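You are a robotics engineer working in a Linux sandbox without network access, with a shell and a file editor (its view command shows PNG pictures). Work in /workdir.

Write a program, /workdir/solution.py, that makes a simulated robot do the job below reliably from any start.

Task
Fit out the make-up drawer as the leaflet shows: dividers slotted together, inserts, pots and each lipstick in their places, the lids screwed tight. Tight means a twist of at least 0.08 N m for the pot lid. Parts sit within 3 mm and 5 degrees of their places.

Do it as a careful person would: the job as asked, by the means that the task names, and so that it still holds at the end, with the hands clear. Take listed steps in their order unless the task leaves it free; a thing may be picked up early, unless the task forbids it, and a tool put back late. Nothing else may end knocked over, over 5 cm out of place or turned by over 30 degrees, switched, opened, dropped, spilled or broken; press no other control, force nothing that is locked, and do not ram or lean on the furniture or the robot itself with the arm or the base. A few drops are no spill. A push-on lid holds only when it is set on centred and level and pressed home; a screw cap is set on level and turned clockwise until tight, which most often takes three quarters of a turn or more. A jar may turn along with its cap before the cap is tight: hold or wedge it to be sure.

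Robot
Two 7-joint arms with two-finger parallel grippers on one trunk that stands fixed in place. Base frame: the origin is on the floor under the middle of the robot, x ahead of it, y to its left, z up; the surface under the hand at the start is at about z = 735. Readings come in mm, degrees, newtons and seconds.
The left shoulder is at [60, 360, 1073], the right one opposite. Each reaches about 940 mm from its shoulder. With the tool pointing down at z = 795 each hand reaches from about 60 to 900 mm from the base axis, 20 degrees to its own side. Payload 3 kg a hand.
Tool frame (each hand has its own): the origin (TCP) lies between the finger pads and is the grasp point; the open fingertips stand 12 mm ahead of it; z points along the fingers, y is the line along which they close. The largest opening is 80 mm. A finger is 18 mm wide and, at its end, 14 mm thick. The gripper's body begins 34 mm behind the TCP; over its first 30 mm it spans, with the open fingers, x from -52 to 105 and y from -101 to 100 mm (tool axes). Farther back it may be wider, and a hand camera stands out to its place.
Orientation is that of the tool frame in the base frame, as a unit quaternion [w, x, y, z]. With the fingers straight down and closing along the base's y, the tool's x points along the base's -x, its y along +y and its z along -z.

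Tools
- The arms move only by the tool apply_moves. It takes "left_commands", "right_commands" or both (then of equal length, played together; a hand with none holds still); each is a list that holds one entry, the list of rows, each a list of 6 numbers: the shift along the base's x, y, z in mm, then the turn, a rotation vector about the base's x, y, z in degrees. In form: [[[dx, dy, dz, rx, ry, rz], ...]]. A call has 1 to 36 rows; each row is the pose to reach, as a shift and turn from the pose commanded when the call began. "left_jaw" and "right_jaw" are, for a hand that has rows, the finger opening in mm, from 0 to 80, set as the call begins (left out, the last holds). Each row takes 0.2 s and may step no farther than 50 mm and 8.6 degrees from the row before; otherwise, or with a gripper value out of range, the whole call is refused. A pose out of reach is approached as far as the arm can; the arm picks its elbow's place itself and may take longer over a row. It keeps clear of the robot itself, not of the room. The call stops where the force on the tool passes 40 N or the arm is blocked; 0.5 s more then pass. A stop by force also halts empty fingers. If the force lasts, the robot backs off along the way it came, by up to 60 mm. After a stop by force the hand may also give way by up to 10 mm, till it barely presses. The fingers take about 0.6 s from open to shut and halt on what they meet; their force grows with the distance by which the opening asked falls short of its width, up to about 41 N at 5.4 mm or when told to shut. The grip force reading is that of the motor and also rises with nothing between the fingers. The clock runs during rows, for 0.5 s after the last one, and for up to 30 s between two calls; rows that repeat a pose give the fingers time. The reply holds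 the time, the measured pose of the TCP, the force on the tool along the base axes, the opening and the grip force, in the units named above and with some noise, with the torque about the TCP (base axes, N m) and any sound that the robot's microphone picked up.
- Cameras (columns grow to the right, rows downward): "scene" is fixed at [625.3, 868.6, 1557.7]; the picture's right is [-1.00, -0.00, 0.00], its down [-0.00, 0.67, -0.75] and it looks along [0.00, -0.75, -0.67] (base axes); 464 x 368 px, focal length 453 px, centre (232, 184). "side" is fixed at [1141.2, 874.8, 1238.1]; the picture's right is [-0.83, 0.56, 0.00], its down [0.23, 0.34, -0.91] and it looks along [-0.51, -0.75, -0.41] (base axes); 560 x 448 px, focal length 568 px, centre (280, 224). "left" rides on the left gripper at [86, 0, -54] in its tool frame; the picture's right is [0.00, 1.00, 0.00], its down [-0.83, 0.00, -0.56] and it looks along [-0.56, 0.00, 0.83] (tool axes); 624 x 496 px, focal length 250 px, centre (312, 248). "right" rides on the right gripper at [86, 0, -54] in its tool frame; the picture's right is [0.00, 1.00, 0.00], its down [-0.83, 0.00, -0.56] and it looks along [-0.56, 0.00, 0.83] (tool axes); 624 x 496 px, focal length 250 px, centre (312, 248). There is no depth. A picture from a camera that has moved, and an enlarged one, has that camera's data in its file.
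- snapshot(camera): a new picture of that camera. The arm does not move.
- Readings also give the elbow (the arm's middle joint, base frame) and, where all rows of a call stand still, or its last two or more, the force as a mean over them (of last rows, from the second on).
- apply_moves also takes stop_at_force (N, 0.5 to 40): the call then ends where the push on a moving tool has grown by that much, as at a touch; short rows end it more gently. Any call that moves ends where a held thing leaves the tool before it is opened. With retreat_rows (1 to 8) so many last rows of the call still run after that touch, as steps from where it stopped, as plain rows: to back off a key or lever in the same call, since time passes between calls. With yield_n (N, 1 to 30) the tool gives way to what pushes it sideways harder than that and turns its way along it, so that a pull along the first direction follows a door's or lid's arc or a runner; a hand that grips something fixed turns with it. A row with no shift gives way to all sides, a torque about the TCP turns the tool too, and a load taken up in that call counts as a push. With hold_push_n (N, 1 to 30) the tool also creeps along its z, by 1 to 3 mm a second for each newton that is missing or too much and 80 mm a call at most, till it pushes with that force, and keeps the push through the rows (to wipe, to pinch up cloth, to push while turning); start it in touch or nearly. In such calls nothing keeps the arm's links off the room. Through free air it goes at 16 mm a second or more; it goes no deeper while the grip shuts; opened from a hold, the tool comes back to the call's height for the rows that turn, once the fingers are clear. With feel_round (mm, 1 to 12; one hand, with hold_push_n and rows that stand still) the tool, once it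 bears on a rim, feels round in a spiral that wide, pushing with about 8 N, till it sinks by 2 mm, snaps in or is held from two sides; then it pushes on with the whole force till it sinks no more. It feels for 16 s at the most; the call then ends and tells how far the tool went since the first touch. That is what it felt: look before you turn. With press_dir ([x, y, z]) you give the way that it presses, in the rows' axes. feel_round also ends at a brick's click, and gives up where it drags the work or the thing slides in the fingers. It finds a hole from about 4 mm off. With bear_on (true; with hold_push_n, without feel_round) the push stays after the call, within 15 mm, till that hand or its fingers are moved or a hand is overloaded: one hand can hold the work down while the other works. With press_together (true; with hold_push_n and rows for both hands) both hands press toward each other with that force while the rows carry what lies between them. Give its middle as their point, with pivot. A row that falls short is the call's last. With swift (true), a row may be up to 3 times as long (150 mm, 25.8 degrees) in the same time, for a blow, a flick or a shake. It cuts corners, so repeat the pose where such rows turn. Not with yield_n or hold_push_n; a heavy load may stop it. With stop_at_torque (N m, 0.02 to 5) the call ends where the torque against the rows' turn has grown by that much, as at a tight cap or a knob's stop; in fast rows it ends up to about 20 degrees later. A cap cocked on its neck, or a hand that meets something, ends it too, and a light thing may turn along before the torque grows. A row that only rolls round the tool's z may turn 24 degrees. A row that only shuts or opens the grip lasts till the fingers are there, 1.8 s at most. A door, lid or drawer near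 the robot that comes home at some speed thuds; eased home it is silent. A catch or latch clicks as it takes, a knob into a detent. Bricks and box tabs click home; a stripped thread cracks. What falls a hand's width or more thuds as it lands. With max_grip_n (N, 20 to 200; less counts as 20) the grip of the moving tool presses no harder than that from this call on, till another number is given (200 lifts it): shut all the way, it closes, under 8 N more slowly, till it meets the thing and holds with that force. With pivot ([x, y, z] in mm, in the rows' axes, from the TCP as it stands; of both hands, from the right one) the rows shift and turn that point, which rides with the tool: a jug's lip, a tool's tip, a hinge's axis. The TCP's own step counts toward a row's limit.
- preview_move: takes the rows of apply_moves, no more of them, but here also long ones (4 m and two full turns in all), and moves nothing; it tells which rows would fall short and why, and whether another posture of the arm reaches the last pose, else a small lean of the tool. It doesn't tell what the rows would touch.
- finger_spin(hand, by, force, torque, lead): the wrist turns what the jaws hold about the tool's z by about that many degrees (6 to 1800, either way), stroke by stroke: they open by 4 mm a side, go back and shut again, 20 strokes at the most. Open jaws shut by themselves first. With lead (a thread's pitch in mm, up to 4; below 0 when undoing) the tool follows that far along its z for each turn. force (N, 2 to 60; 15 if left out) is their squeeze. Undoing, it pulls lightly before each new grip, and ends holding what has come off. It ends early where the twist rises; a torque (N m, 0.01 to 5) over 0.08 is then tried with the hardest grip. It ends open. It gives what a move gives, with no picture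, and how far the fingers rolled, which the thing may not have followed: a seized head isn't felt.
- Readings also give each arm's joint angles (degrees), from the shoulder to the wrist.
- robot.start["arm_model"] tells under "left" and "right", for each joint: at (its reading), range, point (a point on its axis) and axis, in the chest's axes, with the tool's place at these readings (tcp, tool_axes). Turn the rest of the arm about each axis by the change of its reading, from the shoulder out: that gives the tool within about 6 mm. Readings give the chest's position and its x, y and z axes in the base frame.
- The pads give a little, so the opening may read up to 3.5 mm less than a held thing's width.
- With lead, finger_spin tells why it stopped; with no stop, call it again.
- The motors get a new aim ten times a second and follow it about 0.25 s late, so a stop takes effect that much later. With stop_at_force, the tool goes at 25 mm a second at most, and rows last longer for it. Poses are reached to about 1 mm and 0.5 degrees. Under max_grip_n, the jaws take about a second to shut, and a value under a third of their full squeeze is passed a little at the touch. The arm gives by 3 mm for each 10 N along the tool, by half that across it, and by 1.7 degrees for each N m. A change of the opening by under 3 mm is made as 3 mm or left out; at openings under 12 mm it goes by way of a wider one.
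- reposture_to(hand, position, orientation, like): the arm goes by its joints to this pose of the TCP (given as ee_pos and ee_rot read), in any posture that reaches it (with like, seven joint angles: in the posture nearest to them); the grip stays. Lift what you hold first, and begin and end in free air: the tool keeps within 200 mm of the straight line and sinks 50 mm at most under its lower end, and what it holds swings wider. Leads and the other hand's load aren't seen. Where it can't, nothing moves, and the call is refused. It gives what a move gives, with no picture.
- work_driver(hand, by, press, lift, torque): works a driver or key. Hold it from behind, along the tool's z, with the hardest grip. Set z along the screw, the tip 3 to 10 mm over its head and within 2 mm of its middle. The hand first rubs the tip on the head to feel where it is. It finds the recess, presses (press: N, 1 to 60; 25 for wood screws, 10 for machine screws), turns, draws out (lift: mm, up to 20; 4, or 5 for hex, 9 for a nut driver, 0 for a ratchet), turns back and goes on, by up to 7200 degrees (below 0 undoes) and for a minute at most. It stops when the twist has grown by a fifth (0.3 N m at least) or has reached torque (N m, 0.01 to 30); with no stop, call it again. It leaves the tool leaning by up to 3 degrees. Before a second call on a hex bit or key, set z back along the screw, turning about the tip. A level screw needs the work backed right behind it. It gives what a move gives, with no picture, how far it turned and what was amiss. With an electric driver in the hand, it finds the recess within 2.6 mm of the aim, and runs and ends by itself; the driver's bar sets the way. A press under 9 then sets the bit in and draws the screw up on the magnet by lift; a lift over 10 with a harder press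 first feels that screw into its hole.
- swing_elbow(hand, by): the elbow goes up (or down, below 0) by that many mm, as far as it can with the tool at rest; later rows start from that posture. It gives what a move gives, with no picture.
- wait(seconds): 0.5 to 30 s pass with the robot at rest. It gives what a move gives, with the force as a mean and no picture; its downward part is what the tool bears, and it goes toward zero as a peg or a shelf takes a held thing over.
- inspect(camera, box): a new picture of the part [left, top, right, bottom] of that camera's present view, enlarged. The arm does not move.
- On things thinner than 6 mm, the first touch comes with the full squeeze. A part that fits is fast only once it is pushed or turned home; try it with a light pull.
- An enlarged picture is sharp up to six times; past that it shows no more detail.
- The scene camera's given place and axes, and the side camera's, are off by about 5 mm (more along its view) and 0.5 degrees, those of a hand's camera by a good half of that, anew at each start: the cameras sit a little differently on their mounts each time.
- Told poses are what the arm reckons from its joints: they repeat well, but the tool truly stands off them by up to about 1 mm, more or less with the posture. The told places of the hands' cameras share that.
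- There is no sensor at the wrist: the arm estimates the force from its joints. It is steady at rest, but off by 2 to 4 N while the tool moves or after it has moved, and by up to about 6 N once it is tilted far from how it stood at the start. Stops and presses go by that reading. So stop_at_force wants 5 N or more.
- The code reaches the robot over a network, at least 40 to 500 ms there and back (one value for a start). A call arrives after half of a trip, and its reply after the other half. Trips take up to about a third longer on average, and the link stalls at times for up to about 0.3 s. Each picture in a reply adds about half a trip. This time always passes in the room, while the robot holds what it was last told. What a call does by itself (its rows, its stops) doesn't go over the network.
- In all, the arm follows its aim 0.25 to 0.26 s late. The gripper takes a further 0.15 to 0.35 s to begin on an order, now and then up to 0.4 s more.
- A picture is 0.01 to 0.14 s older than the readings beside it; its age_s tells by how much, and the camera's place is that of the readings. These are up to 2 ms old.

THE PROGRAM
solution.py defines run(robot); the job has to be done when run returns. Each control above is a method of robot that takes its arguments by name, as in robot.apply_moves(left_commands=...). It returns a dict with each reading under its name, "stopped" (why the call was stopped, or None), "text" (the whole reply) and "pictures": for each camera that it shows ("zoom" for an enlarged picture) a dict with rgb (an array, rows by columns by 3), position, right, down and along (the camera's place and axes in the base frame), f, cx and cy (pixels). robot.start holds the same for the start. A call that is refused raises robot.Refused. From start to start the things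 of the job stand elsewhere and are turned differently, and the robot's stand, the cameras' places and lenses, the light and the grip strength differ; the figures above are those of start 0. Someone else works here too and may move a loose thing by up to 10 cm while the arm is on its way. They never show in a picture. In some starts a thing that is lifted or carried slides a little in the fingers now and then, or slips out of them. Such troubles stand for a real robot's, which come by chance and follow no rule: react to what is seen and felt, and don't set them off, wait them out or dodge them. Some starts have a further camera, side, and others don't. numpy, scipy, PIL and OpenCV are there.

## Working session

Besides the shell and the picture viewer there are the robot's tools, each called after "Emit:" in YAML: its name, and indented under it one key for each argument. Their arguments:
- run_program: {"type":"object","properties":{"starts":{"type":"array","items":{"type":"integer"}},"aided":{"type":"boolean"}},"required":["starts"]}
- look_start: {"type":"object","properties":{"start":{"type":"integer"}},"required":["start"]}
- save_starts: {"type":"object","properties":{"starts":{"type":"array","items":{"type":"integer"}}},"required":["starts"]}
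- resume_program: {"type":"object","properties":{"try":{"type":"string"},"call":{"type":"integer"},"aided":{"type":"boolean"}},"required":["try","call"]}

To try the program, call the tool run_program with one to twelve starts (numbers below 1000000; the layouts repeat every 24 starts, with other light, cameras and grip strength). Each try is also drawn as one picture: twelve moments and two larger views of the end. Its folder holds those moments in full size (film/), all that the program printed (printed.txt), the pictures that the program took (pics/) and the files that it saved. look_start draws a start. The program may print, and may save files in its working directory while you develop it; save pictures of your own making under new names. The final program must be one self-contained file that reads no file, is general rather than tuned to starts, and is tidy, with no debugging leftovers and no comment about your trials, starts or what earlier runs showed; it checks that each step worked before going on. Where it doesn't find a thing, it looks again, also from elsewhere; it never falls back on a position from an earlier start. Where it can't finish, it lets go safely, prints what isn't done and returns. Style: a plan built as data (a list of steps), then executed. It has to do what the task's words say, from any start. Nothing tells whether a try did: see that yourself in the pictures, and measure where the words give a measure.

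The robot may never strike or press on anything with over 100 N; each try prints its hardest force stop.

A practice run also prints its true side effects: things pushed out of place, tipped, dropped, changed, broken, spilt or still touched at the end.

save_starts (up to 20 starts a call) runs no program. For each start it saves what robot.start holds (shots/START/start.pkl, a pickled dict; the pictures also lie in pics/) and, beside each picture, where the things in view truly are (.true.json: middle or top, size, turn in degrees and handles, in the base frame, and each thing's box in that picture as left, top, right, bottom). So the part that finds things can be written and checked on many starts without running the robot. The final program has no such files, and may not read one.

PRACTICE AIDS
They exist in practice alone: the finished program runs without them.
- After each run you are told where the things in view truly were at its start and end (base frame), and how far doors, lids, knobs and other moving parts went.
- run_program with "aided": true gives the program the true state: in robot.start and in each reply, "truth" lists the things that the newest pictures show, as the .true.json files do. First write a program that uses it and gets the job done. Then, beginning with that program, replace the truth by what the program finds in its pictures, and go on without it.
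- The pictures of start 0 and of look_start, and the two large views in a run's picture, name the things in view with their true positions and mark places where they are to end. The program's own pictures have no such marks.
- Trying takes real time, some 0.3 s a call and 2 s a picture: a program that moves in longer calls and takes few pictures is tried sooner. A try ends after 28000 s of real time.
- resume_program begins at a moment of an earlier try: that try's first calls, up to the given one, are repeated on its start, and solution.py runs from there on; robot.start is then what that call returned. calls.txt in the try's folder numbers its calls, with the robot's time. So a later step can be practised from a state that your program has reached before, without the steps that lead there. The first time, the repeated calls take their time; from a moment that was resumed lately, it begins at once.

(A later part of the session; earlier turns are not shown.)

```bash
cd /workdir && wc -l src/*.py && cat src/0_head.py src/a_geom.py src/b_shapes.py src/c_vision.py
```

```text
    39 src/0_head.py
   218 src/a_geom.py
   179 src/b_shapes.py
   202 src/c_vision.py
   102 src/d_detect.py
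   119 src/d_locate.py
   159 src/e_arm.py
   327 src/f_scene.py
   310 src/g_handle.py
   107 src/g_pass.py
   275 src/h_job.py
    53 src/i_plan.py
  2090 total
"""Fit out the make-up drawer: dividers, inserts, lipsticks, pots and lids, in the leaflet's order.

Lengths are in mm, angles in degrees, forces in newtons. Poses are 4 x 4 matrices in the base frame.
The drawer's frame lies under the middle of its floor, x to the right and y to the back as seen from the knob.
"""
import copy
import heapq
import itertools
from collections import namedtuple
from contextlib import suppress
from functools import cached_property, lru_cache

import cv2
import numpy as np
from numpy.linalg import inv, norm
from scipy import ndimage
from scipy.optimize import least_squares
from scipy.spatial.transform import Rotation

TABLE = 735.0
HIGH = TABLE + 315
FLOOR, RIM, PANEL = 6.0, 52.3, 68.5
DIVIDER_HEIGHT, POT_HEIGHT = 28.0, 36.0
GRID = FLOOR + DIVIDER_HEIGHT
LID_HEIGHT, LID_RESTING, LID_SEATED, THREAD = 15.0, 30.7, 26.1, 1.9
RACK_FLOOR, RACK_RIBS, RACK_SLOTS = 10.0, 18.5, (-70, -35, 0, 35, 70)
LEVELS = (0, FLOOR, RACK_FLOOR, RACK_RIBS, GRID, RACK_FLOOR + DIVIDER_HEIGHT, RIM)
FINGERTIP = 12.3
MOUNT_SIGMA = np.array([3, 3, 6, 0.35, 0.35, 0.35])

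# Hue with its leeway, then the ranges of saturation and value, all after white balance.
COLOURS = {
    'pink': ((353, 24), (0.12, 0.6), (0.3, 2)), 'teal': ((183, 16), (0.25, 2), (0.05, 2)),
    'purple': ((305, 30), (0.22, 2), (0, 0.55)), 'pale': ((50, 90), (-1, 0.18), (0.68, 2)),
    'red': ((356, 10), (0.55, 2), (0.15, 2)), 'orange': ((20, 9), (0.55, 2), (0.3, 2)),
    'blue': ((223, 14), (0.45, 2), (0.1, 2)), 'black': ((0, 400), (-1, 0.55), (-1, 0.24)),
    'gold': ((45, 13), (0.33, 2), (0.2, 2)), 'wood': ((32, 14), (0.4, 2), (0.05, 2)),
    'lit wood': ((37, 11), (0.18, 0.7), (0.58, 2)),
}
# ---------------------------------------------------------------- geometry

def frame(x=0.0, y=0.0, z=0.0, yaw=0.0):
    """An upright pose as a 4 x 4 matrix."""
    c, s = np.cos(np.radians(yaw)), np.sin(np.radians(yaw))
    return np.array([[c, -s, 0, x], [s, c, 0, y], [0, 0, 1, z], [0, 0, 0, 1.0]])


def twist(v):
    """The pose for a shift v[:3] and a rotation vector v[3:]."""
    pose = np.eye(4)
    pose[:3, :3] = Rotation.from_rotvec(v[3:], degrees=True).as_matrix()
    pose[:3, 3] = v[:3]
    return pose


def untwist(pose):
    return np.r_[pose[:3, 3], Rotation.from_matrix(pose[:3, :3]).as_rotvec(degrees=True)]


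def apply(pose, points):
    return np.asarray(points, float) @ pose[:3, :3].T + pose[:3, 3]


def raised(pose, dz):
    return frame(z=dz) @ pose


def at_height(pose, z):
    return raised(pose, z - pose[2, 3])


def wrap(angle, period=360.0):
    return (angle + period / 2) % period - period / 2


def bearing(v):
    return np.degrees(np.arctan2(v[1], v[0]))


def yaw_of(pose):
    return bearing(pose[:, 0])


def tilt_of(pose):
    return np.degrees(np.arccos(np.clip(pose[2, 2], -1, 1)))


def levelled(pose, z):
    return frame(pose[0, 3], pose[1, 3], z, yaw_of(pose))


def apart(a, b):
    """Distance over the ground between two poses."""
    return norm(a[:2, 3] - b[:2, 3])


def nearest_twin(pose, like, period):
    """Of the turns of a pose that look alike, the one nearest to another pose."""
    turn = yaw_of(inv(pose) @ like)
    return pose @ frame(yaw=turn - wrap(turn, period) if period else turn)


def tool_pose(x, y, z, heading, pitch=0.0):
    """Fingers down, the camera looking along the heading; pitch swings the fingertips that way."""
    return frame(x, y, z, heading) @ twist([0, 0, 0, 0, 180 - pitch, 0])


def heading_of(tool):
    return bearing(tool[:, 1]) - 90


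def pitch_of(tool):
    return np.degrees(np.arctan2(-tool[2, 0], -tool[2, 2]))


# The turns that bring each side of a box to the top.
FACES = [twist([0, 0, 0, *turn]) for turn in ((0, 0, 0), (180, 0, 0), (90, 0, 0), (-90, 0, 0), (0, 90, 0), (0, -90, 0))]


def rectangle(x0, x1, y0, y1):
    return np.array([[x0, y0], [x1, y0], [x1, y1], [x0, y1]], float)


def square(half, x=0.0, y=0.0):
    return rectangle(x - half, x + half, y - half, y + half)


def disc(radius, sides=16):
    a = np.arange(sides) * 2 * np.pi / sides
    return radius * np.c_[np.cos(a), np.sin(a)]


def outline_normals(polygon):
    d = np.roll(polygon, -1, 0) - polygon
    return np.c_[d[:, 1], -d[:, 0]] / (norm(d, axis=1, keepdims=True) + 1e-9)


def gap(a, b):
    """Clearance between two convex polygons, below zero where they overlap."""
    axes = np.vstack([outline_normals(a), outline_normals(b)])
    pa, pb = a @ axes.T, b @ axes.T
    return np.maximum(pa.min(0) - pb.max(0), pb.min(0) - pa.max(0)).max()


def hull(points):
    return cv2.convexHull(np.asarray(points, np.float32)[:, :2].copy())[:, 0].astype(float)


class Solid:
    """A convex prism: a counter-clockwise outline between two heights."""

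    def __init__(self, outline, z0, z1):
        n = outline_normals(outline)
        self.planes = np.vstack([np.c_[n, np.zeros(len(n)), (n * outline).sum(1)], [0, 0, 1, z1], [0, 0, -1, -z0]])
        self.corners = np.vstack([np.c_[outline, np.full(len(outline), z)] for z in (z0, z1)])

    def moved(self, pose):
        other = copy.copy(self)
        normals = self.planes[:, :3] @ pose[:3, :3].T
        other.planes, other.corners = np.c_[normals, self.planes[:, 3] + normals @ pose[:3, 3]], apply(pose, self.corners)
        return other

    def depth(self, points):
        """How far inside each point lies, below zero outside."""
        return (self.planes[:, 3] - points @ self.planes[:, :3].T).min(-1)

    def front(self, points, eye, grow=0.0):
        """The share of the way from each point to the eye at which it last leaves the solid, zero if it misses it."""
        room = self.planes[:, 3] + grow - points @ self.planes[:, :3].T
        rate = (eye - points) @ self.planes[:, :3].T
        t = room / np.where(abs(rate) < 1e-9, 1e-9, rate)
        enter = np.where(rate <= -1e-9, t, 0).max(1)
        leave = np.where(rate > -1e-9, t, 1).min(1)
        return leave * (enter < leave)


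def ring(outline, z):
    corners = np.c_[outline, np.full(len(outline), z)]
    return list(zip(corners, np.roll(corners, -1, 0)))


def posts(outline, z0, z1):
    return [((x, y, z0), (x, y, z1)) for x, y in outline]


def rounded(outline, z0, z1, radius):
    """The solid and the edges of a prism whose edges are rounded off. Each edge comes with its bulge."""
    normals = np.c_[outline_normals(outline), np.zeros(len(outline))]
    mitres = (normals + np.roll(normals, 1, 0)) / (1 + (normals * np.roll(normals, 1, 0)).sum(1, keepdims=True))
    core, edges = outline - radius * mitres[:, :2], []
    for z, up in ((z0 + radius, -1), (z1 - radius, 1)):
        for (a, b), bulge in zip(ring(core, z), (normals + [0, 0, up]) * radius * 0.707):
            edges.append((a + bulge, b + bulge, bulge))
    if len(outline) == 4:
        edges += [(a + bulge, b + bulge, bulge)
                  for (a, b), bulge in zip(posts(core, z0 + radius, z1 - radius), mitres * radius * 0.707)]
    return Solid(outline - 0.3 * radius * mitres[:, :2], z0, z1 - 0.3 * radius), edges


class Shape:
    """A body: its solids, and points along the edges that a camera can see on it."""

    def __init__(self, solids, edges=(), step=2.0):
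        self.solids = solids
        self.corners = np.vstack([s.corners for s in solids])
        self.size, self.middle = np.ptp(self.corners, axis=0), (self.corners.min(0) + self.corners.max(0)) / 2
        samples = []
        for edge in edges:
            a, b, bulge = np.array((*edge, (0, 0, 0))[:3], float)
            length = norm(b - a)
            count, trim = max(1, int(length / step)), min(1.0 / length, 0.2)
            shares = trim + (1 - 2 * trim) * (np.arange(count) + 0.5) / count
            samples += [(a + share * (b - a), (b - a) / length, bulge) for share in shares]
        self.points, self.tangents, self.bulges = np.reshape(samples, (-1, 3, 3)).transpose(1, 0, 2)

    @cached_property
    def skin(self):
        """Points spread over the body's surface, and the area that each stands for as seen along each axis."""
        counts = np.maximum(2, np.rint(self.size / ((self.size.prod() / self.size).sum() / 130) ** 0.5)).astype(int)
        points, areas = [], []
        for axis in np.eye(3):
            ticks = [((np.arange(count) + 0.5) / count - 0.5) * size for size, count in zip(self.size, counts)]
            for foot in itertools.product(*[[0] if along else tick for tick, along in zip(ticks, axis)]):
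                line = self.middle + foot + np.linspace(-0.5, 0.5, 60)[:, None] * axis * self.size
                inside = line[self.depth(np.eye(4), line) > -0.01]
                points += [*inside[:1], *inside[-1:]]
                areas += [axis * (self.size / counts).prod() / (self.size / counts)] * (len(points) - len(areas))
        return np.array(points), np.array(areas)

    def plus(self, other, pose):
        """This shape with another one set into it."""
        both = Shape(self.solids + [s.moved(pose) for s in other.solids])
        both.points = np.vstack([self.points, apply(pose, other.points)])
        both.tangents = np.vstack([self.tangents, other.tangents @ pose[:3, :3].T])
        both.bulges = np.vstack([self.bulges, other.bulges @ pose[:3, :3].T])
        return both

    def seen_from(self, pose, eye):
        """Where the edge points appear: a rounded edge that forms the outline is seen where the view grazes it."""
        side = np.cross(self.tangents, self.points - apply(inv(pose), eye))
        side /= norm(side, axis=1, keepdims=True)
        lean, radius = (side * self.bulges).sum(1, keepdims=True), norm(self.bulges, axis=1, keepdims=True)
        return apply(pose, self.points + (abs(lean) > 0.707 * radius) * (np.sign(lean) * radius * side - self.bulges))

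    def hides(self, pose, points, eye, grow):
        back = inv(pose)
        points, eye = apply(back, points), apply(back, eye)
        return np.any([s.front(points, eye, grow) > 0 for s in self.solids], axis=0)

    def depth(self, pose, points):
        points = apply(inv(pose), points)
        return np.max([s.depth(points) for s in self.solids], axis=0)

    def footprint(self, pose):
        return hull(apply(pose, self.corners))


# ---------------------------------------------------------------- the things (origins under their middles)

def drawer_shape():
    inner, outer, panel = rectangle(-126, 126, -94, 94), rectangle(-138, 138, -106, 106), rectangle(-148, 148, -120, -106)
    edges = ring(inner, FLOOR) + ring(inner, RIM) + ring(outer, RIM)[1:] + ring(panel, PANEL)
    grooves = [frame(x, 94 * s, 0, 90 * s) for x in (-64, 0, 64) for s in (-1, 1)]
    grooves += [frame(126 * s, y, 0, 90 - 90 * s) for y in (-32, 32) for s in (-1, 1)]
    for groove in grooves:
        sides = posts([(0, -2.35), (0, 2.35)], FLOOR, RIM) + ring(rectangle(0, 4.2, -2.35, 2.35), RIM)[:3]
        edges += [apply(groove, side) for side in sides]
    walls = [rectangle(-138, -126, -106, 106), rectangle(126, 138, -106, 106),
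             rectangle(-126, 126, 94, 106), rectangle(-126, 126, -106, -94)]
    solids = [Solid(w, 0, RIM - 0.01) for w in walls] + [Solid(panel, 0, PANEL), Solid(inner, 0, FLOOR),
                                                         Solid(rectangle(-12, 12, -148, -120), 22, 46)]
    return Shape(solids, edges, 4.0)


def divider_shape(half, notches, pose):
    """A plate with notches half way down from its upper edge, turned to a pose."""
    ends = [-half] + [x + s * 2.25 for x in notches for s in (-1, 1)] + [half]
    lines = [((1.2 - half, 0), (half - 1.2, 0))] + [((x, 1.2), (x, 14)) for x in (-half, half)]
    lines += [((x - 2.25, 13.5), (x + 2.25, 13.5)) for x in notches]
    corners, solids = [(-half, 1.2), (half, 1.2)], [Solid(rectangle(-half, half, -2, 2), 0, 13.5)]
    for x0, x1 in zip(ends[::2], ends[1::2]):
        lines += [((x0 + 1.2, 28), (x1 - 1.2, 28)), ((x0, 14), (x0, 26)), ((x1, 14), (x1, 26))]
        corners += [(x0 + 1.2, 28), (x1 - 1.2, 28), (x0, 26.6), (x1, 26.6)]
        solids.append(Solid(rectangle(x0, x1, -2, 2), 13, DIVIDER_HEIGHT))
    edges = [((x0, y, z0), (x1, y, z1)) for (x0, z0), (x1, z1) in lines for y in (-2, 2)]
    edges += [((x, y, z), (x, y + 0.3, z)) for x, z in corners for y in np.arange(-1.2, 1.1, 0.3)]
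    return Shape([s.moved(pose) for s in solids], [apply(pose, edge) for edge in edges], 4.0)


def rack_shape():
    base = rectangle(-65, 65, -84.5, 84.5)
    ribs = [rectangle(-65, 65, y - 8.4, y + 8.4) for y in RACK_SLOTS]
    edges = ring(base, 0) + ring(base, RACK_FLOOR) + [e for rib in ribs for e in ring(rib, RACK_RIBS)]
    return Shape([Solid(base, 0, RACK_FLOOR)] + [Solid(rib, 0, RACK_RIBS) for rib in ribs], edges, 4.0)


def stand_shape():
    low, high = rectangle(-28.3, 28.3, -28.3, 0), rectangle(-28.3, 28.3, 0, 28.3)
    edges = ring(square(28.3), 0.3) + ring(high, 39.7) + [e for k, e in enumerate(ring(low, 32.8)) if k != 2]
    edges += posts(low[:2], 0, 33) + posts(high[2:], 0, 40)
    for x, y in itertools.product((-13.5, 13.5), repeat=2):
        edges += ring(square(9.15, x, y), 40 if y > 0 else 33)
    return Shape([Solid(low, 0, 32.8), Solid(high, 0, 39.7)], edges)


def caddy_shape():
    edges = ring(square(28.3), 0.3) + ring(square(28.3), 37.4) + ring(square(25.5), 37.4) + posts(square(27.8), 0, 38)
    return Shape([Solid(square(27.8), 0, 37.4)], edges)


def pad_shape():
    edges = ring(square(28.2), 0.3) + ring(square(28.2), 30) + posts(square(28.1), 0, 30)
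    solids = [Solid(square(28.1), 0, 30)]
    for y in (-18.5, 0, 18.5):
        arc = [(y + 8 * np.cos(a), 31 + 8 * np.sin(a)) for a in np.linspace(0.2, np.pi - 0.2, 7)]
        edges += [((x, *a), (x, *b)) for x in (-27.5, 27.5) for a, b in zip(arc, arc[1:])]
        solids += [Solid(rectangle(-27.4, 27.4, y - 5.5, y + 5.5), 0, 37.5)]
    return Shape(solids, edges)


def pot_shape():
    edges = ring(square(27.1), 0.3) + ring(square(26.9), 25.3) + posts(square(26.9), 0, 25)
    edges += ring(disc(13.4, 36), POT_HEIGHT) + ring(disc(16.1, 36), 26)
    return Shape([Solid(square(26.9), 0, 25.3), Solid(disc(16), 0, POT_HEIGHT)], edges)


def lipstick_shape():
    (base, base_edges), (cap, cap_edges) = rounded(square(8.5), 0, 18, 1.3), rounded(square(8.45), 18, 50, 1.3)
    return Shape([base, cap], base_edges[:4] + base_edges[8:] + cap_edges, 1.5)


def lid_shape():
    edges = ring(disc(19.85, 48), 0.2) + ring(disc(17.5, 48), 0.2) + ring(disc(19.1, 48), 14.6)
    return Shape([Solid(disc(19.8), 0, 13.6), Solid(disc(19), 0, 14.6)], edges)


def leaflet_shape():
    """A board that leans back by 30 degrees, its origin under the middle of its lower edge."""
    face = np.array([(-211, 0, 2), (211, 0, 2), (211, 152, 265), (-211, 152, 265)], float)
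    board = Solid(rectangle(-211, 211, 0, 155), 0, 265)
< truncated lines 355-378 >
...(-40, -44.5), (-52, -44.5))
    camera = [(x, y, z) for y in (-22, -11, 0, 11, 22) for x, z in profile]
    wrist = [(x, y, z) for x, y in disc(85, 12) for z in (-130, -180, -230)]
    return np.array(finger + list(body) + camera + wrist, float)


def lattice(x, y):
    return np.array(list(itertools.product(x, y)), float)


def blob(colour, inside, outside, heights):
    """Marks of a body that has one colour within a radius and not beyond another."""
    core = np.vstack([disc(inside * k / 3, 4 * k) for k in (1, 2, 3)])
    return [(colour, z, core, 1 / len(heights)) for z in heights] + [(colour, heights[0], disc(outside), -1)]


def leaflet_marks():
    """Pale paper around three rows of three drawings."""
    marks = [('pale', z, lattice(range(-195, 200, 15), [0.577 * z]), 0.25) for z in (12, 86)]
    for z in (47, 123, 199):
        paper, drawings = lattice((-200, -190, -76, -60, 60, 76, 190, 200), [0.577 * z]), lattice((-136, 0, 136), (-8, 8))
        marks += [('pale', z, paper, 0.2), ('pale', z, drawings + [0, 0.577 * z], -0.36)]
    return marks


def rack_marks():
    comb = [(x, y) for y in RACK_SLOTS for x in range(-120, 121, 12) if abs(x) < 90 or y > 0]
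    around = [(x, y) for x in (-112, 112) for y in RACK_SLOTS[:3]] + list(lattice(range(-60, 61, 30), (-105, 105)))
    return [('wood', z, np.array(comb, float), 1 / 2) for z in (34, 22)] + [('wood', 34, np.array(around, float), -0.7)]


def stand_marks():
    bars = [(a, b) for a in (-25.5, 0, 25.5) for b in range(-24, 25, 6)]
    return [('pale', 36, np.array(bars + [(b, a) for a, b in bars]), 1.3), ('pale', 36, square(13.5), -0.4),
            ('pale', 36, disc(46), -1)]


def lipstick_marks(colour):
    return blob(colour, 5, 16, (46, 35, 24)) + [('gold', 6, disc(7, 8), 0.4)]


# period: the turn after which a thing looks the same, 0 if it is round.
# marks: (colour, height, points, weight) that tell it from its surroundings when it stands on the table.
# hold: the width and height of the part to grip from above, how deep to grip it, at which headings, how far off its middle.
# box: the size of the block at its foot that can be gripped from any other side.
# coats: the colours that it shows however it lies, on what share of its skin, between which heights.
Kind = namedtuple('Kind', 'name shape period marks hold box coats', defaults=(None,) * 4)
Hold = namedtuple('Hold', 'width top depths headings offsets', defaults=((0,),))
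Coat = namedtuple('Coat', 'colour share low high', defaults=(0.8, 0, 99))
ENDS, SQUARE, DIAGONAL, ANY = (0, 180), range(0, 360, 90), range(45, 360, 90), range(0, 360, 45)
BEECH = (Coat('lit wood', 0.55), Coat('wood', 0.45))
DRAWER = Kind('drawer', drawer_shape(), 360)
LEAFLET = Kind('leaflet', leaflet_shape(), 360, leaflet_marks())
RACK = Kind('rack', rack_shape(), 360, rack_marks())
LONG = Kind('long divider', divider_shape(129.5, (-64, 0, 64), np.eye(4)), 180, None,
            Hold(4, 28, (17, 10), ENDS, (45,)), (259, 4, 28), BEECH)
SHORT = Kind('short divider', divider_shape(97.5, (-32, 32), twist([0, 0, DIVIDER_HEIGHT, 180, 0, 0])), 180, None,
             Hold(4, 28, (17, 10), ENDS, (12,)), (195, 4, 28), BEECH)
CADDY = Kind('pin caddy', caddy_shape(), 90, blob('teal', 26, 44, (36, 22)),
             Hold(57, 38, (18, 8), SQUARE), (57, 57, 38), (Coat('teal'),))
PAD = Kind('ring pad', pad_shape(), 180, blob('purple', 25, 44, (32, 20)),
           Hold(57, 36, (20, 7), SQUARE), (57, 57, 30), (Coat('purple'),))
STAND = Kind('lipstick stand', stand_shape(), 360, stand_marks(),
             Hold(57, 36, (18, 7), SQUARE), (57, 57, 33), (Coat('pale', 0.45),))
POT = Kind('pot', pot_shape(), 90, blob('pink', 24, 43, (25, 14)),
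           Hold(33, 36, (8.5,), DIAGONAL), (55, 55, 26), (Coat('pink'),))
LID = Kind('lid', lid_shape(), 0, blob('gold', 17, 27, (14,)),
           Hold(40, 15, (12.5, 9), ANY, (5, -5)), (40, 40, 15), (Coat('gold', 0.7),))
RED, ORANGE, BLACK, BLUE = (Kind(f'{colour} lipstick', lipstick_shape(), 90, lipstick_marks(colour), Hold(16, 50, (19, 13), SQUARE),
                                 (17, 17, 50), (Coat(colour, 0.7, 18), Coat('gold', 0.35, 0, 18)))
                            for colour in ('red', 'orange', 'black', 'blue'))
DIVIDERS = (LONG, SHORT)
STOCK = ((POT, 4), (CADDY, 1), (PAD, 1), (STAND, 1), (RED, 1), (ORANGE, 1), (BLUE, 1), (BLACK, 1), (LID, 4))
# ---------------------------------------------------------------- pictures and edge fitting

class View:
    """A picture with its camera. blockers: (shape, pose) pairs that stood in the way when it was taken."""

    def __init__(self, picture, mount=None, white=255.0):
        self.rgb, self.white = picture['rgb'], white
        u, _, vt = np.linalg.svd(np.array([picture['right'], picture['down'], picture['along']], float).T)
        self.told = np.eye(4)
        self.told[:3, :3], self.told[:3, 3] = u @ vt, picture['position']
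        self.pose = self.told if mount is None else self.told @ mount
        self.focal = picture['f']
        self.centre = np.array([picture['cx'], picture['cy']]) - 0.5
        self.blockers, self.likenesses = [], {}

    @cached_property
    def tone(self):
        """The picture with its dark parts lifted, so that edges in shade count too."""
        return 16 * np.sqrt(self.rgb.astype(np.float32) + 8)

    @cached_property
    def grain(self):
        """The edge strength that noise alone gives."""
        smooth = self.tone[:-8:2] + self.tone[1:-7:2] + self.tone[3:-5:2] + self.tone[5:-3:2] + self.tone[6:-2:2]
        return np.median(norm(smooth[::4, 2:] - smooth[::4, :-2], axis=2)) / 10

    @cached_property
    def hsv(self):
        return cv2.split(cv2.cvtColor((self.rgb / self.white).astype(np.float32), cv2.COLOR_RGB2HSV))

    def likeness(self, colour):
        """How much each pixel looks like a colour, from 0 to 1."""
        if colour not in self.likenesses:
            (hue, width), saturations, values = COLOURS[colour]
            h, s, v = self.hsv
            like = np.maximum(np.clip(2.5 - 2 * abs(wrap(h - hue)) / width, 0, 1), np.clip(2 - s / 0.035, 0, 1))
            for channel, (low, high) in ((s, saturations), (v, values)):
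                like *= np.clip(np.minimum(channel - low, high - channel) / 0.1 + 0.5, 0, 1)
            self.likenesses[colour] = like
        return self.likenesses[colour]

    @property
    def eye(self):
        return self.pose[:3, 3]

    def local(self, points):
        return (points - self.eye) @ self.pose[:3, :3]

    def project(self, points, nearest=1e-3):
        q = self.local(points)
        return self.centre + self.focal * q[..., :2] / np.maximum(q[..., 2:], nearest)

    def meets(self, uv, z):
        """Where the rays through some pixels meet a level plane."""
        rays = np.c_[(uv - self.centre) / self.focal, np.ones(len(uv))] @ self.pose[:3, :3].T
        return self.eye + rays * (z - self.eye[2]) / np.minimum(rays[:, 2:], -1e-3)

    def shows(self, points, others=(), border=4):
        """Which points lie in the picture with nothing known in front of them."""
        uv = self.project(points)
        seen = ((uv > border) & (uv < np.array(self.rgb.shape[1::-1]) - 1 - border)).all(-1) & (self.local(points)[:, 2] > 14)
        for shape, pose in self.blockers + list(others):
            box = self.project(apply(pose, shape.corners))
            near = seen & ((uv > box.min(0) - 8) & (uv < box.max(0) + 8)).all(-1)
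            if near.any():
                seen[near] = ~shape.hides(pose, points[near], self.eye, 0.8)
        return seen


def pixels(image, uv):
    uv = uv.astype(np.float32)
    return cv2.remap(image, uv[..., 0], uv[..., 1], cv2.INTER_LINEAR, borderMode=cv2.BORDER_REPLICATE)


class Probe:
    """The edge strength of one view along lines that cross a shape's visible edges."""

    def __init__(self, view, shape, pose, reach, others):
        points, tangents = apply(pose, shape.points), shape.tangents @ pose[:3, :3].T
        self.view = view
        self.used = view.shows(points, others) & ~shape.hides(pose, points, view.eye, -0.3)
        points, tangents = shape.seen_from(pose, view.eye)[self.used], tangents[self.used]
        self.count = len(points)
        if not self.count:
            return
        self.uv = view.project(points)
        along = view.project(points + 0.2 * tangents) - self.uv
        along /= norm(along, axis=1, keepdims=True) + 1e-9
        self.normal = along[:, ::-1] * [-1, 1]
        self.scale = view.focal / view.local(points)[:, 2]
        self.step = np.maximum(1.0, self.scale * reach / 40)
        self.half = int(np.ceil(max(2, (reach * self.scale / self.step).max())))
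        across = np.arange(-self.half - 2, self.half + 3)[None, :, None] * (self.normal * self.step[:, None])[:, None]
        line = np.mean([pixels(view.tone, (self.uv + k * along)[:, None] + across) for k in (-3, -1.5, 0, 1.5, 3)], 0)
        self.strength = norm(line[:, 2:] - line[:, :-2], axis=2) / 2

    def slopes(self, points, pivot):
        """Pixels across each edge per mm and degree that the body moves in the pivot frame."""
        q = self.view.local(points)
        pull = np.c_[self.normal, -(self.normal * q[:, :2]).sum(1) / q[:, 2]] * (self.view.focal / q[:, 2:])
        pull = pull @ self.view.pose[:3, :3].T @ pivot[:3, :3]
        return np.c_[pull, np.radians(np.cross(apply(inv(pivot), points), pull))]

    def peaks(self, reach):
        """The best edge on each line: its offset in pixels and whether it stands out."""
        g = self.strength
        offsets = np.arange(-self.half, self.half + 1) * self.step[:, None]
        limit = np.maximum(reach * self.scale, 2)[:, None]
        merit = g[:, 1:-1] * (g[:, 1:-1] >= g[:, 2:]) * (g[:, 1:-1] > g[:, :-2])
        merit = merit * np.exp(-(offsets / limit) ** 2) * (abs(offsets) <= limit)
        rows, k = np.arange(len(g)), merit.argmax(1)
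        a, b, c = g[rows, k], g[rows, k + 1], g[rows, k + 2]
        shift = np.clip(0.5 * (a - c) / np.minimum(a - 2 * b + c, -1e-6), -1, 1)
        return offsets[rows, k] + shift * self.step, (merit[rows, k] > 0) & (b > max(1.5, 2.4 * self.view.grain))


Fit = namedtuple('Fit', 'pose score count')


def vote(shape, pose, views, spans, pivot, others):
    """The pose within the spans, six half-ranges in the pivot frame, whose edges gather most contrast."""
    radius = norm(apply(inv(pivot) @ pose, shape.points), axis=1).mean()
    travel = np.asarray(spans, float) * np.r_[1, 1, 1, [np.radians(radius)] * 3]
    grain = max(0.5, travel.max() / 10)
    axes = [np.linspace(-s, s, 2 * int(np.ceil(t / grain)) + 1) for s, t in zip(spans, travel)]
    moves = np.stack(np.meshgrid(*axes, indexing='ij'), -1).reshape(-1, 6).astype(np.float32)
    total = np.zeros(len(moves))
    for view in views:
        probe = Probe(view, shape, pose, norm(travel) + 1, others)
        if probe.count:
            keep = np.arange(0, probe.count, probe.count // 400 + 1)
            slopes = (probe.slopes(apply(pose, shape.points[probe.used]), pivot) / probe.step[:, None])[keep]
            g = probe.strength[keep]
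            g = ndimage.gaussian_filter1d(g / (g + 8), 0.4 * grain * np.median(probe.scale / probe.step), axis=1)
            index = np.clip(np.rint(moves @ slopes.T.astype(np.float32)).astype(np.int32) + probe.half + 1, 0, g.shape[1] - 1)
            total += g[np.arange(len(keep)), index].sum(1) * probe.count / len(keep)
    total *= 1 - 0.004 * ((moves / np.maximum(spans, 1e-6)) ** 2).sum(1)
    return pivot @ twist(moves[total.argmax()]) @ inv(pivot) @ pose if total.any() else pose


def fit(shape, pose, views, sigma, spans=None, pivot=None, others=(), mount_sigma=None, reaches=(2.0, 1.2, 0.8, 0.8)):
    """Fit a shape's edges to pictures.

    sigma tells how free the pose is along and about the axes of the pivot frame (the pose itself unless given).
    With mount_sigma the views' common camera mount is fitted too. The score is the share of visible edge points
    that have an edge under them."""
    offset = np.eye(4) if pivot is None else inv(pose) @ pivot
    if spans is not None:
        pose = vote(shape, pose, views, spans, pose @ offset, others)
    prior = 1 / np.maximum(np.r_[sigma, np.zeros(6) if mount_sigma is None else mount_sigma], 1e-4) ** 2
    moved, score, count = np.zeros(12), 0.0, 0
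    for reach in reaches:
        slopes, misses, floors, count = [], [], [], 0
        for view in views:
            probe = Probe(view, shape, pose, reach, others)
            if probe.count:
                points = apply(pose, shape.points[probe.used])
                miss, found = probe.peaks(reach)
                both = np.c_[probe.slopes(points, pose @ offset), -probe.slopes(points, view.pose)]
                slopes.append((both / probe.scale[:, None])[found])
                misses.append((miss / probe.scale)[found])
                floors.append(0.5 / probe.scale[found])
                count += probe.count
        if sum(map(len, misses)) < 8:
            return Fit(pose, 0.0, count)
        slopes, misses, floors = np.vstack(slopes), np.concatenate(misses), np.concatenate(floors)
        step = np.zeros(12)
        for _ in range(5):
            noise = np.hypot(0.25, floors)
            weight = 1 / (1 + ((misses - slopes @ step) / np.hypot(0.25 * reach, floors)) ** 2) / noise ** 2 / 4
            step = np.linalg.solve((slopes.T * weight) @ slopes + np.diag(prior), slopes.T @ (weight * misses) - prior * moved)
        moved += step
        pose = pose @ offset @ twist(step[:6]) @ inv(offset)
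        if mount_sigma is not None:
            for view in views:
                view.pose = view.pose @ twist(step[6:])
        score = (abs(misses - slopes @ step) < np.hypot(0.45, floors)).sum() / count
    return Fit(pose, score, count)




def calibrate(views, drawer):
    """Fit the drawer together with the mount of the camera that took the views. Gives the fit and the mount."""
    singles = [(v, fit(DRAWER.shape, drawer, [v], [5, 5, 5, 0, 0, 1], [20, 20, 0, 0, 0, 2], reaches=(4, 3, 2)))
               for v in views]
    points = DRAWER.shape.points[::40]
    sightings = [(v, v.local(apply(f.pose, points))) for v, f in singles if f.score > 0.5 and f.count > 200]

    def misses(p):
        errors = [p[:6] / MOUNT_SIGMA / 3, p[6:] / 100]
        for view, seen in sightings:
            q = apply(inv(view.told @ twist(p[:6])) @ drawer @ frame(p[6], p[7], 0, p[8]), points)
            errors.append(np.cross(q, seen / norm(seen, axis=1, keepdims=True)).ravel() / len(points) ** 0.5)
        return np.concatenate(errors)

    p = least_squares(misses, np.zeros(9), loss='soft_l1', f_scale=0.3).x
    for view in views:
        view.pose = view.told @ twist(p[:6])
    found = fit(DRAWER.shape, drawer @ frame(p[6], p[7], 0, p[8]), views, [3, 3, 0, 0, 0, 1],
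                mount_sigma=MOUNT_SIGMA / 2, reaches=(2.5, 1.5, 1.0, 0.8, 0.8))
    return found, inv(views[0].told) @ views[0].pose
```

```bash
cd /workdir && cat src/d_detect.py src/d_locate.py
```

```text
# ---------------------------------------------------------------- finding things

def ground(centre, half, step, z):
    """A level square grid of points around a centre."""
    ticks = np.arange(-int(half / step), int(half / step) + 1) * step
    x, y = np.meshgrid(centre[0] + ticks, centre[1] + ticks)
    return np.dstack([x, y, np.full(x.shape, z)])


def summits(score, count, spacing):
    """Indices of the highest peaks of a map that lie at least so many cells apart."""
    score, found = score.copy(), []
    rows, columns = np.indices(score.shape)
    for _ in range(count):
        i = np.unravel_index(score.argmax(), score.shape)
        found.append(i)
        score[np.hypot(rows - i[0], columns - i[1]) < spacing] = -np.inf
    return found


def spot_drawer(view):
    """The best fit of the drawer in one picture, tried wherever a pale rim encloses a dark patch of the right size."""
    pale = cv2.morphologyEx(cv2.GaussianBlur(view.rgb.min(2), (0, 0), 0.7), cv2.MORPH_CLOSE, np.ones((3, 3)))
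    guesses = []
    for level in range(40, 220, 12):
        dark = cv2.morphologyEx((pale < level).astype(np.uint8), cv2.MORPH_OPEN, np.ones((5, 5)))
        for contour in cv2.findContours(dark, cv2.RETR_LIST, cv2.CHAIN_APPROX_NONE)[0]:
            if len(contour) > 80:
                patch = view.meets(contour[:, 0], TABLE + RIM)[:, :2].astype(np.float32)
                (x, y), (a, b), angle = cv2.minAreaRect(patch)
                guess = frame(x, y, TABLE, angle + 90 * (b > a))
                if 170 < max(a, b) < 280 and 110 < min(a, b) < 215 and cv2.contourArea(patch) > 0.75 * a * b:
                    guesses.append((a * b, guess))
    fits, tried = [Fit(np.eye(4), 0.0, 0)], []
    for _, guess in sorted(guesses, key=lambda g: -g[0]):
        if all(apart(guess, other) > 15 for other in tried):
            tried.append(guess)
            fits += [fit(DRAWER.shape, guess @ frame(yaw=turn), [view], [10, 10, 5, 0, 0, 5], spans=[36, 36, 0, 0, 0, 6],
                         reaches=(5, 3, 2, 2)) for turn in (0, 180)]
    return max(fits, key=lambda f: f.score * (f.count > 300))


def white_of(views, drawer):
    """The colour that the drawer's white rim has in a camera's pictures."""
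    rim = apply(drawer, [(x, y, RIM) for x in (-132, 132) for y in range(-90, 91, 10)])
    samples = [pixels(v.rgb, v.project(rim)[None])[0][v.shows(rim)] for v in views]
    return np.median(np.vstack(samples + [[210, 210, 210]]), 0)


def colour_map(views, colour, grid, others):
    """How much each point of a level grid has a colour, as a mean over the views that show it."""
    total, weights, coarse = 0, 0.2, grid[2::5, 2::5]
    corners = np.array([(0, 0), (-1, 0), (-1, -1), (0, -1)]) % len(grid)
    for view in views:
        seen = view.shows(coarse.reshape(-1, 3), others).reshape(coarse.shape[:2])
        if seen.any():
            weight = seen * np.minimum(1, 400 / norm(coarse - view.eye, axis=2)) ** 2
            weight = cv2.resize(weight.astype(np.float32), grid.shape[:2])
            warp = cv2.getPerspectiveTransform(view.project(grid[tuple(corners.T)], -np.inf).astype(np.float32),
                                               corners[:, ::-1].astype(np.float32))
            total += weight * cv2.warpPerspective(view.likeness(colour), warp, grid.shape[:2])
            weights += weight
    return total / weights + np.zeros(grid.shape[:2], np.float32)


def scan(kind, views, centre, half, step, yaws, count, taken, others):
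    """The poses around a centre where a kind's marks match best, with their scores, keeping off the taken outlines."""
    margin = step * int(max(abs(m[2]).max() for m in kind.marks) * 1.42 / step + 1)
    grid = ground(centre, half + margin, step, TABLE)
    layers = {(colour, z): colour_map(views, colour, grid + [0, 0, z], others) for colour, z in {m[:2] for m in kind.marks}}
    scores, pad = np.zeros((len(yaws), len(grid), len(grid)), np.float32), int(margin / step)
    for score, yaw in zip(scores, yaws):
        for colour, z, points, weight in kind.marks:
            kernel = np.zeros((2 * pad + 1, 2 * pad + 1), np.float32)
            columns, rows = np.rint(points @ frame(yaw=yaw)[:2, :2].T / step).astype(int).T + pad
            np.add.at(kernel, (rows, columns), weight / len(points))
            score += cv2.filter2D(layers[colour, z], -1, kernel)
    best = scores.max(0)
    for outline in taken:
        cv2.fillConvexPoly(best, np.rint((outline - grid[0, 0, :2]) / step).astype(np.int32), -1)
    best[norm(grid[..., :2] - centre[:2], axis=2) > half] = -1
    return [(frame(*grid[i][:2], TABLE, yaws[scores[:, i[0], i[1]].argmax()]), best[i])
            for i in summits(best, count, 0.7 * margin / step)]


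def runs_crosswise(pose, views):
    """Whether the rolls on top of the pad run along the y of this pose."""
    top = apply(pose, ground((0, 0), 20, 2.0, 35))
    patches = [pixels(view.tone, view.project(top)).mean(2) for view in views]
    return sum(p.mean(0).std() - p.mean(1).std() for p in patches) > 0


def settle(kind, pose, views, others=()):
    """The best edge fit of an upright thing whose place is roughly known and whose turn is not."""
    corners = apply(pose, kind.shape.corners)
    views = sorted((v for v in views if v.shows(corners, others).mean() > 0.2), key=lambda v: norm(v.eye - corners.mean(0)))[:5]
    fits = [fit(kind.shape, pose @ frame(yaw=yaw), views, [3, 3, 0, 0, 0, 5], [6, 6, 0, 0, 0, 10], others=others)
            for yaw in range(0, kind.period or 1, 18)]
    found = max(fits, key=lambda f: f.score)
    if kind is PAD and runs_crosswise(found.pose, views):
        return fit(kind.shape, found.pose @ frame(yaw=90), views, [3, 3, 0, 0, 0, 5], others=others)
    return found


# ---------------------------------------------------------------- finding a thing however it lies

class Trace:
    """What a view tells of a body that is not among the known ones: the odds that each pixel shows each of its coats."""

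    def __init__(self, view, coats, bodies):
        size = np.array(view.rgb.shape[1::-1]) // 4
        table = view.meets(lattice(range(size[1]), range(size[0]))[:, ::-1] * 4 + 1.5, TABLE)
        solids = [solid.moved(pose) for shape, pose in view.blockers + bodies for solid in shape.solids]
        fronts = np.array([np.zeros(len(table))] + [solid.front(table, view.eye) for solid in solids])
        labels = fronts.argmax(0).reshape(size[::-1])
        self.view, self.size, self.points = view, size, table + fronts.max(0)[:, None] * (view.eye - table)
        self.depth, self.odds = view.local(self.points)[:, 2], []
        window = min(int(15 * view.focal / np.median(self.depth)), 49) * 2 + 1
        for colour, share, _, _ in coats:
            like = cv2.resize(view.likeness(colour), tuple(size), interpolation=cv2.INTER_AREA)
            on_table = cv2.medianBlur((255 * like * (labels == 0)).astype(np.uint8), window) / 255
            on_bodies = np.array(ndimage.mean(like, labels, np.unique(labels)))[np.searchsorted(np.unique(labels), labels)]
            usual = np.where(labels, on_bodies, on_table).clip(0.07, share)
            self.odds.append((like * np.log(share / usual) + (1 - like) * np.log((1 - share) / (1 - usual))).ravel())

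    def rate(self, points, weights, coated):
        """The weighted odds for each of many sets of points. coated tells which of the points have each coat."""
        q = (points - self.view.eye.astype(np.float32)) @ self.view.pose[:3, :3].astype(np.float32)
        u, v = ((q[..., k] * self.view.focal / np.maximum(q[..., 2], 1) + self.view.centre[k] + 0.5) / 4 for k in (0, 1))
        inside = (u > 0) & (u < self.size[0]) & (v > 0) & (v < self.size[1])
        index = inside * (v.astype(int) * self.size[0] + u.astype(int))
        weights = weights * (inside & (q[..., 2] < self.depth[index] + 3))
        return sum((odds[index] * weights) @ which for odds, which in zip(self.odds, coated))


class Relief:
    """The heights of the table and the known bodies around a centre."""

    def __init__(self, centre, half, bodies):
        self.origin, self.heights = centre[:2] - half, np.full((int(2 * half),) * 2, TABLE, np.float32)
        solids = [apply(pose, solid.corners) for shape, pose in bodies for solid in shape.solids]
        for corners in sorted(solids, key=lambda corners: corners[:, 2].max()):
            cv2.fillConvexPoly(self.heights, np.rint(hull(corners) - self.origin).astype(np.int32), corners[:, 2].max())

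    def gap(self, points):
        """How far each set of points can sink before it lies on something."""
        columns, rows = (np.clip(points[..., k] - self.origin[k], 0, len(self.heights) - 1).astype(int) for k in (0, 1))
        return (points[..., 2] - self.heights[rows, columns]).min(-1)


def guesses(kind, views, bodies, centre, half):
    """For each side that it may lie on, the pose in which a thing best covers the patches of its colours around a centre."""
    shape, random = kind.shape, np.random.default_rng(len(views))
    skin, areas = shape.skin
    body, coated = skin - shape.middle, [(coat.low <= skin[:, 2]) & (skin[:, 2] < coat.high) for coat in kind.coats]
    traces, relief = [Trace(view, kind.coats, bodies) for view in views], Relief(centre, half + shape.size.max(), bodies)
    seeds = np.vstack([trace.points[trace.odds[0] > 0.5] for trace in traces])
    seeds = seeds[norm(seeds[:, :2] - centre[:2], axis=1) < half + shape.size.max() / 2]
    levers = np.sqrt((body ** 2).sum(1).mean() - (body ** 2).mean(0))

    def spread(turns, middles):
        return (body @ turns.transpose(0, 2, 1) + middles[:, None]).astype(np.float32)

    def rate(turns, middles):
        points, total = spread(turns, middles), 0
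        for trace in traces:
            sight = np.einsum('nij,ni->nj', turns, middles - trace.view.eye)
            total += trace.rate(points, abs(sight) @ areas.T, coated) / norm(sight, axis=1)
        return total / areas.sum(0).max() / len(traces) - 0.01 * np.minimum(abs(relief.gap(points)), 10)

    found, count = [], 3000
    for face in FACES if len(seeds) else []:
        lean = Rotation.from_rotvec(random.normal(0, 0.35, (count, 3)) * [1, 1, 0] * (random.random((count, 1)) < 0.5))
        turns = (lean * Rotation.from_rotvec(random.random((count, 1)) * [0, 0, 2 * np.pi])).as_matrix() @ face[:3, :3]
        middles = random.choice(seeds, count) - np.einsum('nij,nj->ni', turns, random.choice(body, count))
        middles[:, 2] -= relief.gap(spread(turns, middles))
        for step in np.geomspace(5, 0.5, 18):
            best = np.argsort(-rate(turns, middles))[:40].repeat(12)
            moves = random.normal(0, step, (len(best), 6)) * (random.random((len(best), 6)) < 0.6)
            moves[::12] = 0
            middles = middles[best] + np.einsum('nij,nj->ni', turns[best], moves[:, :3])
            turns = turns[best] @ Rotation.from_rotvec(0.7 * moves[:, 3:] / levers).as_matrix()
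        pose = np.eye(4)
        pose[:3, :3], pose[:3, 3] = turns[0], middles[0] - turns[0] @ shape.middle
        found.append((rate(turns[:1], middles[:1])[0], pose))
    return sorted(found, key=lambda guess: -guess[0])


def lean_of(pose):
    """The rotation vector that lays the side of a thing that is most nearly on top level."""
    up = max(np.vstack([pose[:3, :3].T, -pose[:3, :3].T]), key=lambda axis: axis[2])
    return Rotation.align_vectors([[0, 0, 1]], [up])[0].as_rotvec(degrees=True)


def level_out(shape, pose):
    """A pose turned about the body's middle till it lies level, and set on the level surface that is near, if any."""
    pivot = frame(*apply(pose, shape.middle))
    pose = pivot @ twist([0, 0, 0, *lean_of(pose)]) @ inv(pivot) @ pose
    step = min(TABLE + np.array(LEVELS) - apply(pose, shape.corners)[:, 2].min(), key=abs)
    return raised(pose, step * (abs(step) < 4))


def refit(shape, pose, views, others, span=4):
    """Fit a thing anew near a pose, letting it slide and turn over the ground only."""
    turn = np.degrees(2 * span / shape.size.max())
    return fit(shape, pose, views, [3, 3, 0, 0, 0, 5], [span, span, 0, 0, 0, turn], frame(*apply(pose, shape.middle)), others)


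def locate(kind, views, bodies, centre, half, hunches):
    """The best edge fit of a thing that may lie any way up, on the table or on other things, or as in one of the hunches."""
    shape, rated, starts = kind.shape, guesses(kind, views, bodies, centre, half), []
    middle, yaws = frame(*shape.middle), range(0, kind.period or 1, 90 if np.ptp(shape.size[:2]) < 3 else 180)
    for rating, pose in rated:
        if rating > max(0.6 * rated[0][0], 0.05):
            starts += [pose @ middle @ flip @ frame(yaw=yaw) @ inv(middle) for flip in FACES[:2] for yaw in yaws]
    free = [fit(shape, start, views, [3, 3, 3, 6, 6, 6], None, start @ middle, bodies, reaches=(4, 3, 2, 1.2, 0.8, 0.8))
            for start in starts]
    level = [level_out(shape, pose) for pose in starts + [f.pose for f in free] if norm(lean_of(pose)) < 20]
    fits = [(0.04, refit(shape, pose, views, bodies)) for pose in level + hunches]
    fits += [(-0.1 * (norm(lean_of(f.pose)) < 6), f) for f in free] + [(0, Fit(np.eye(4), 0, 0))]
    return max(fits, key=lambda pair: (pair[0] + pair[1].score - 0.35) * pair[1].count ** 0.5)[1]
```

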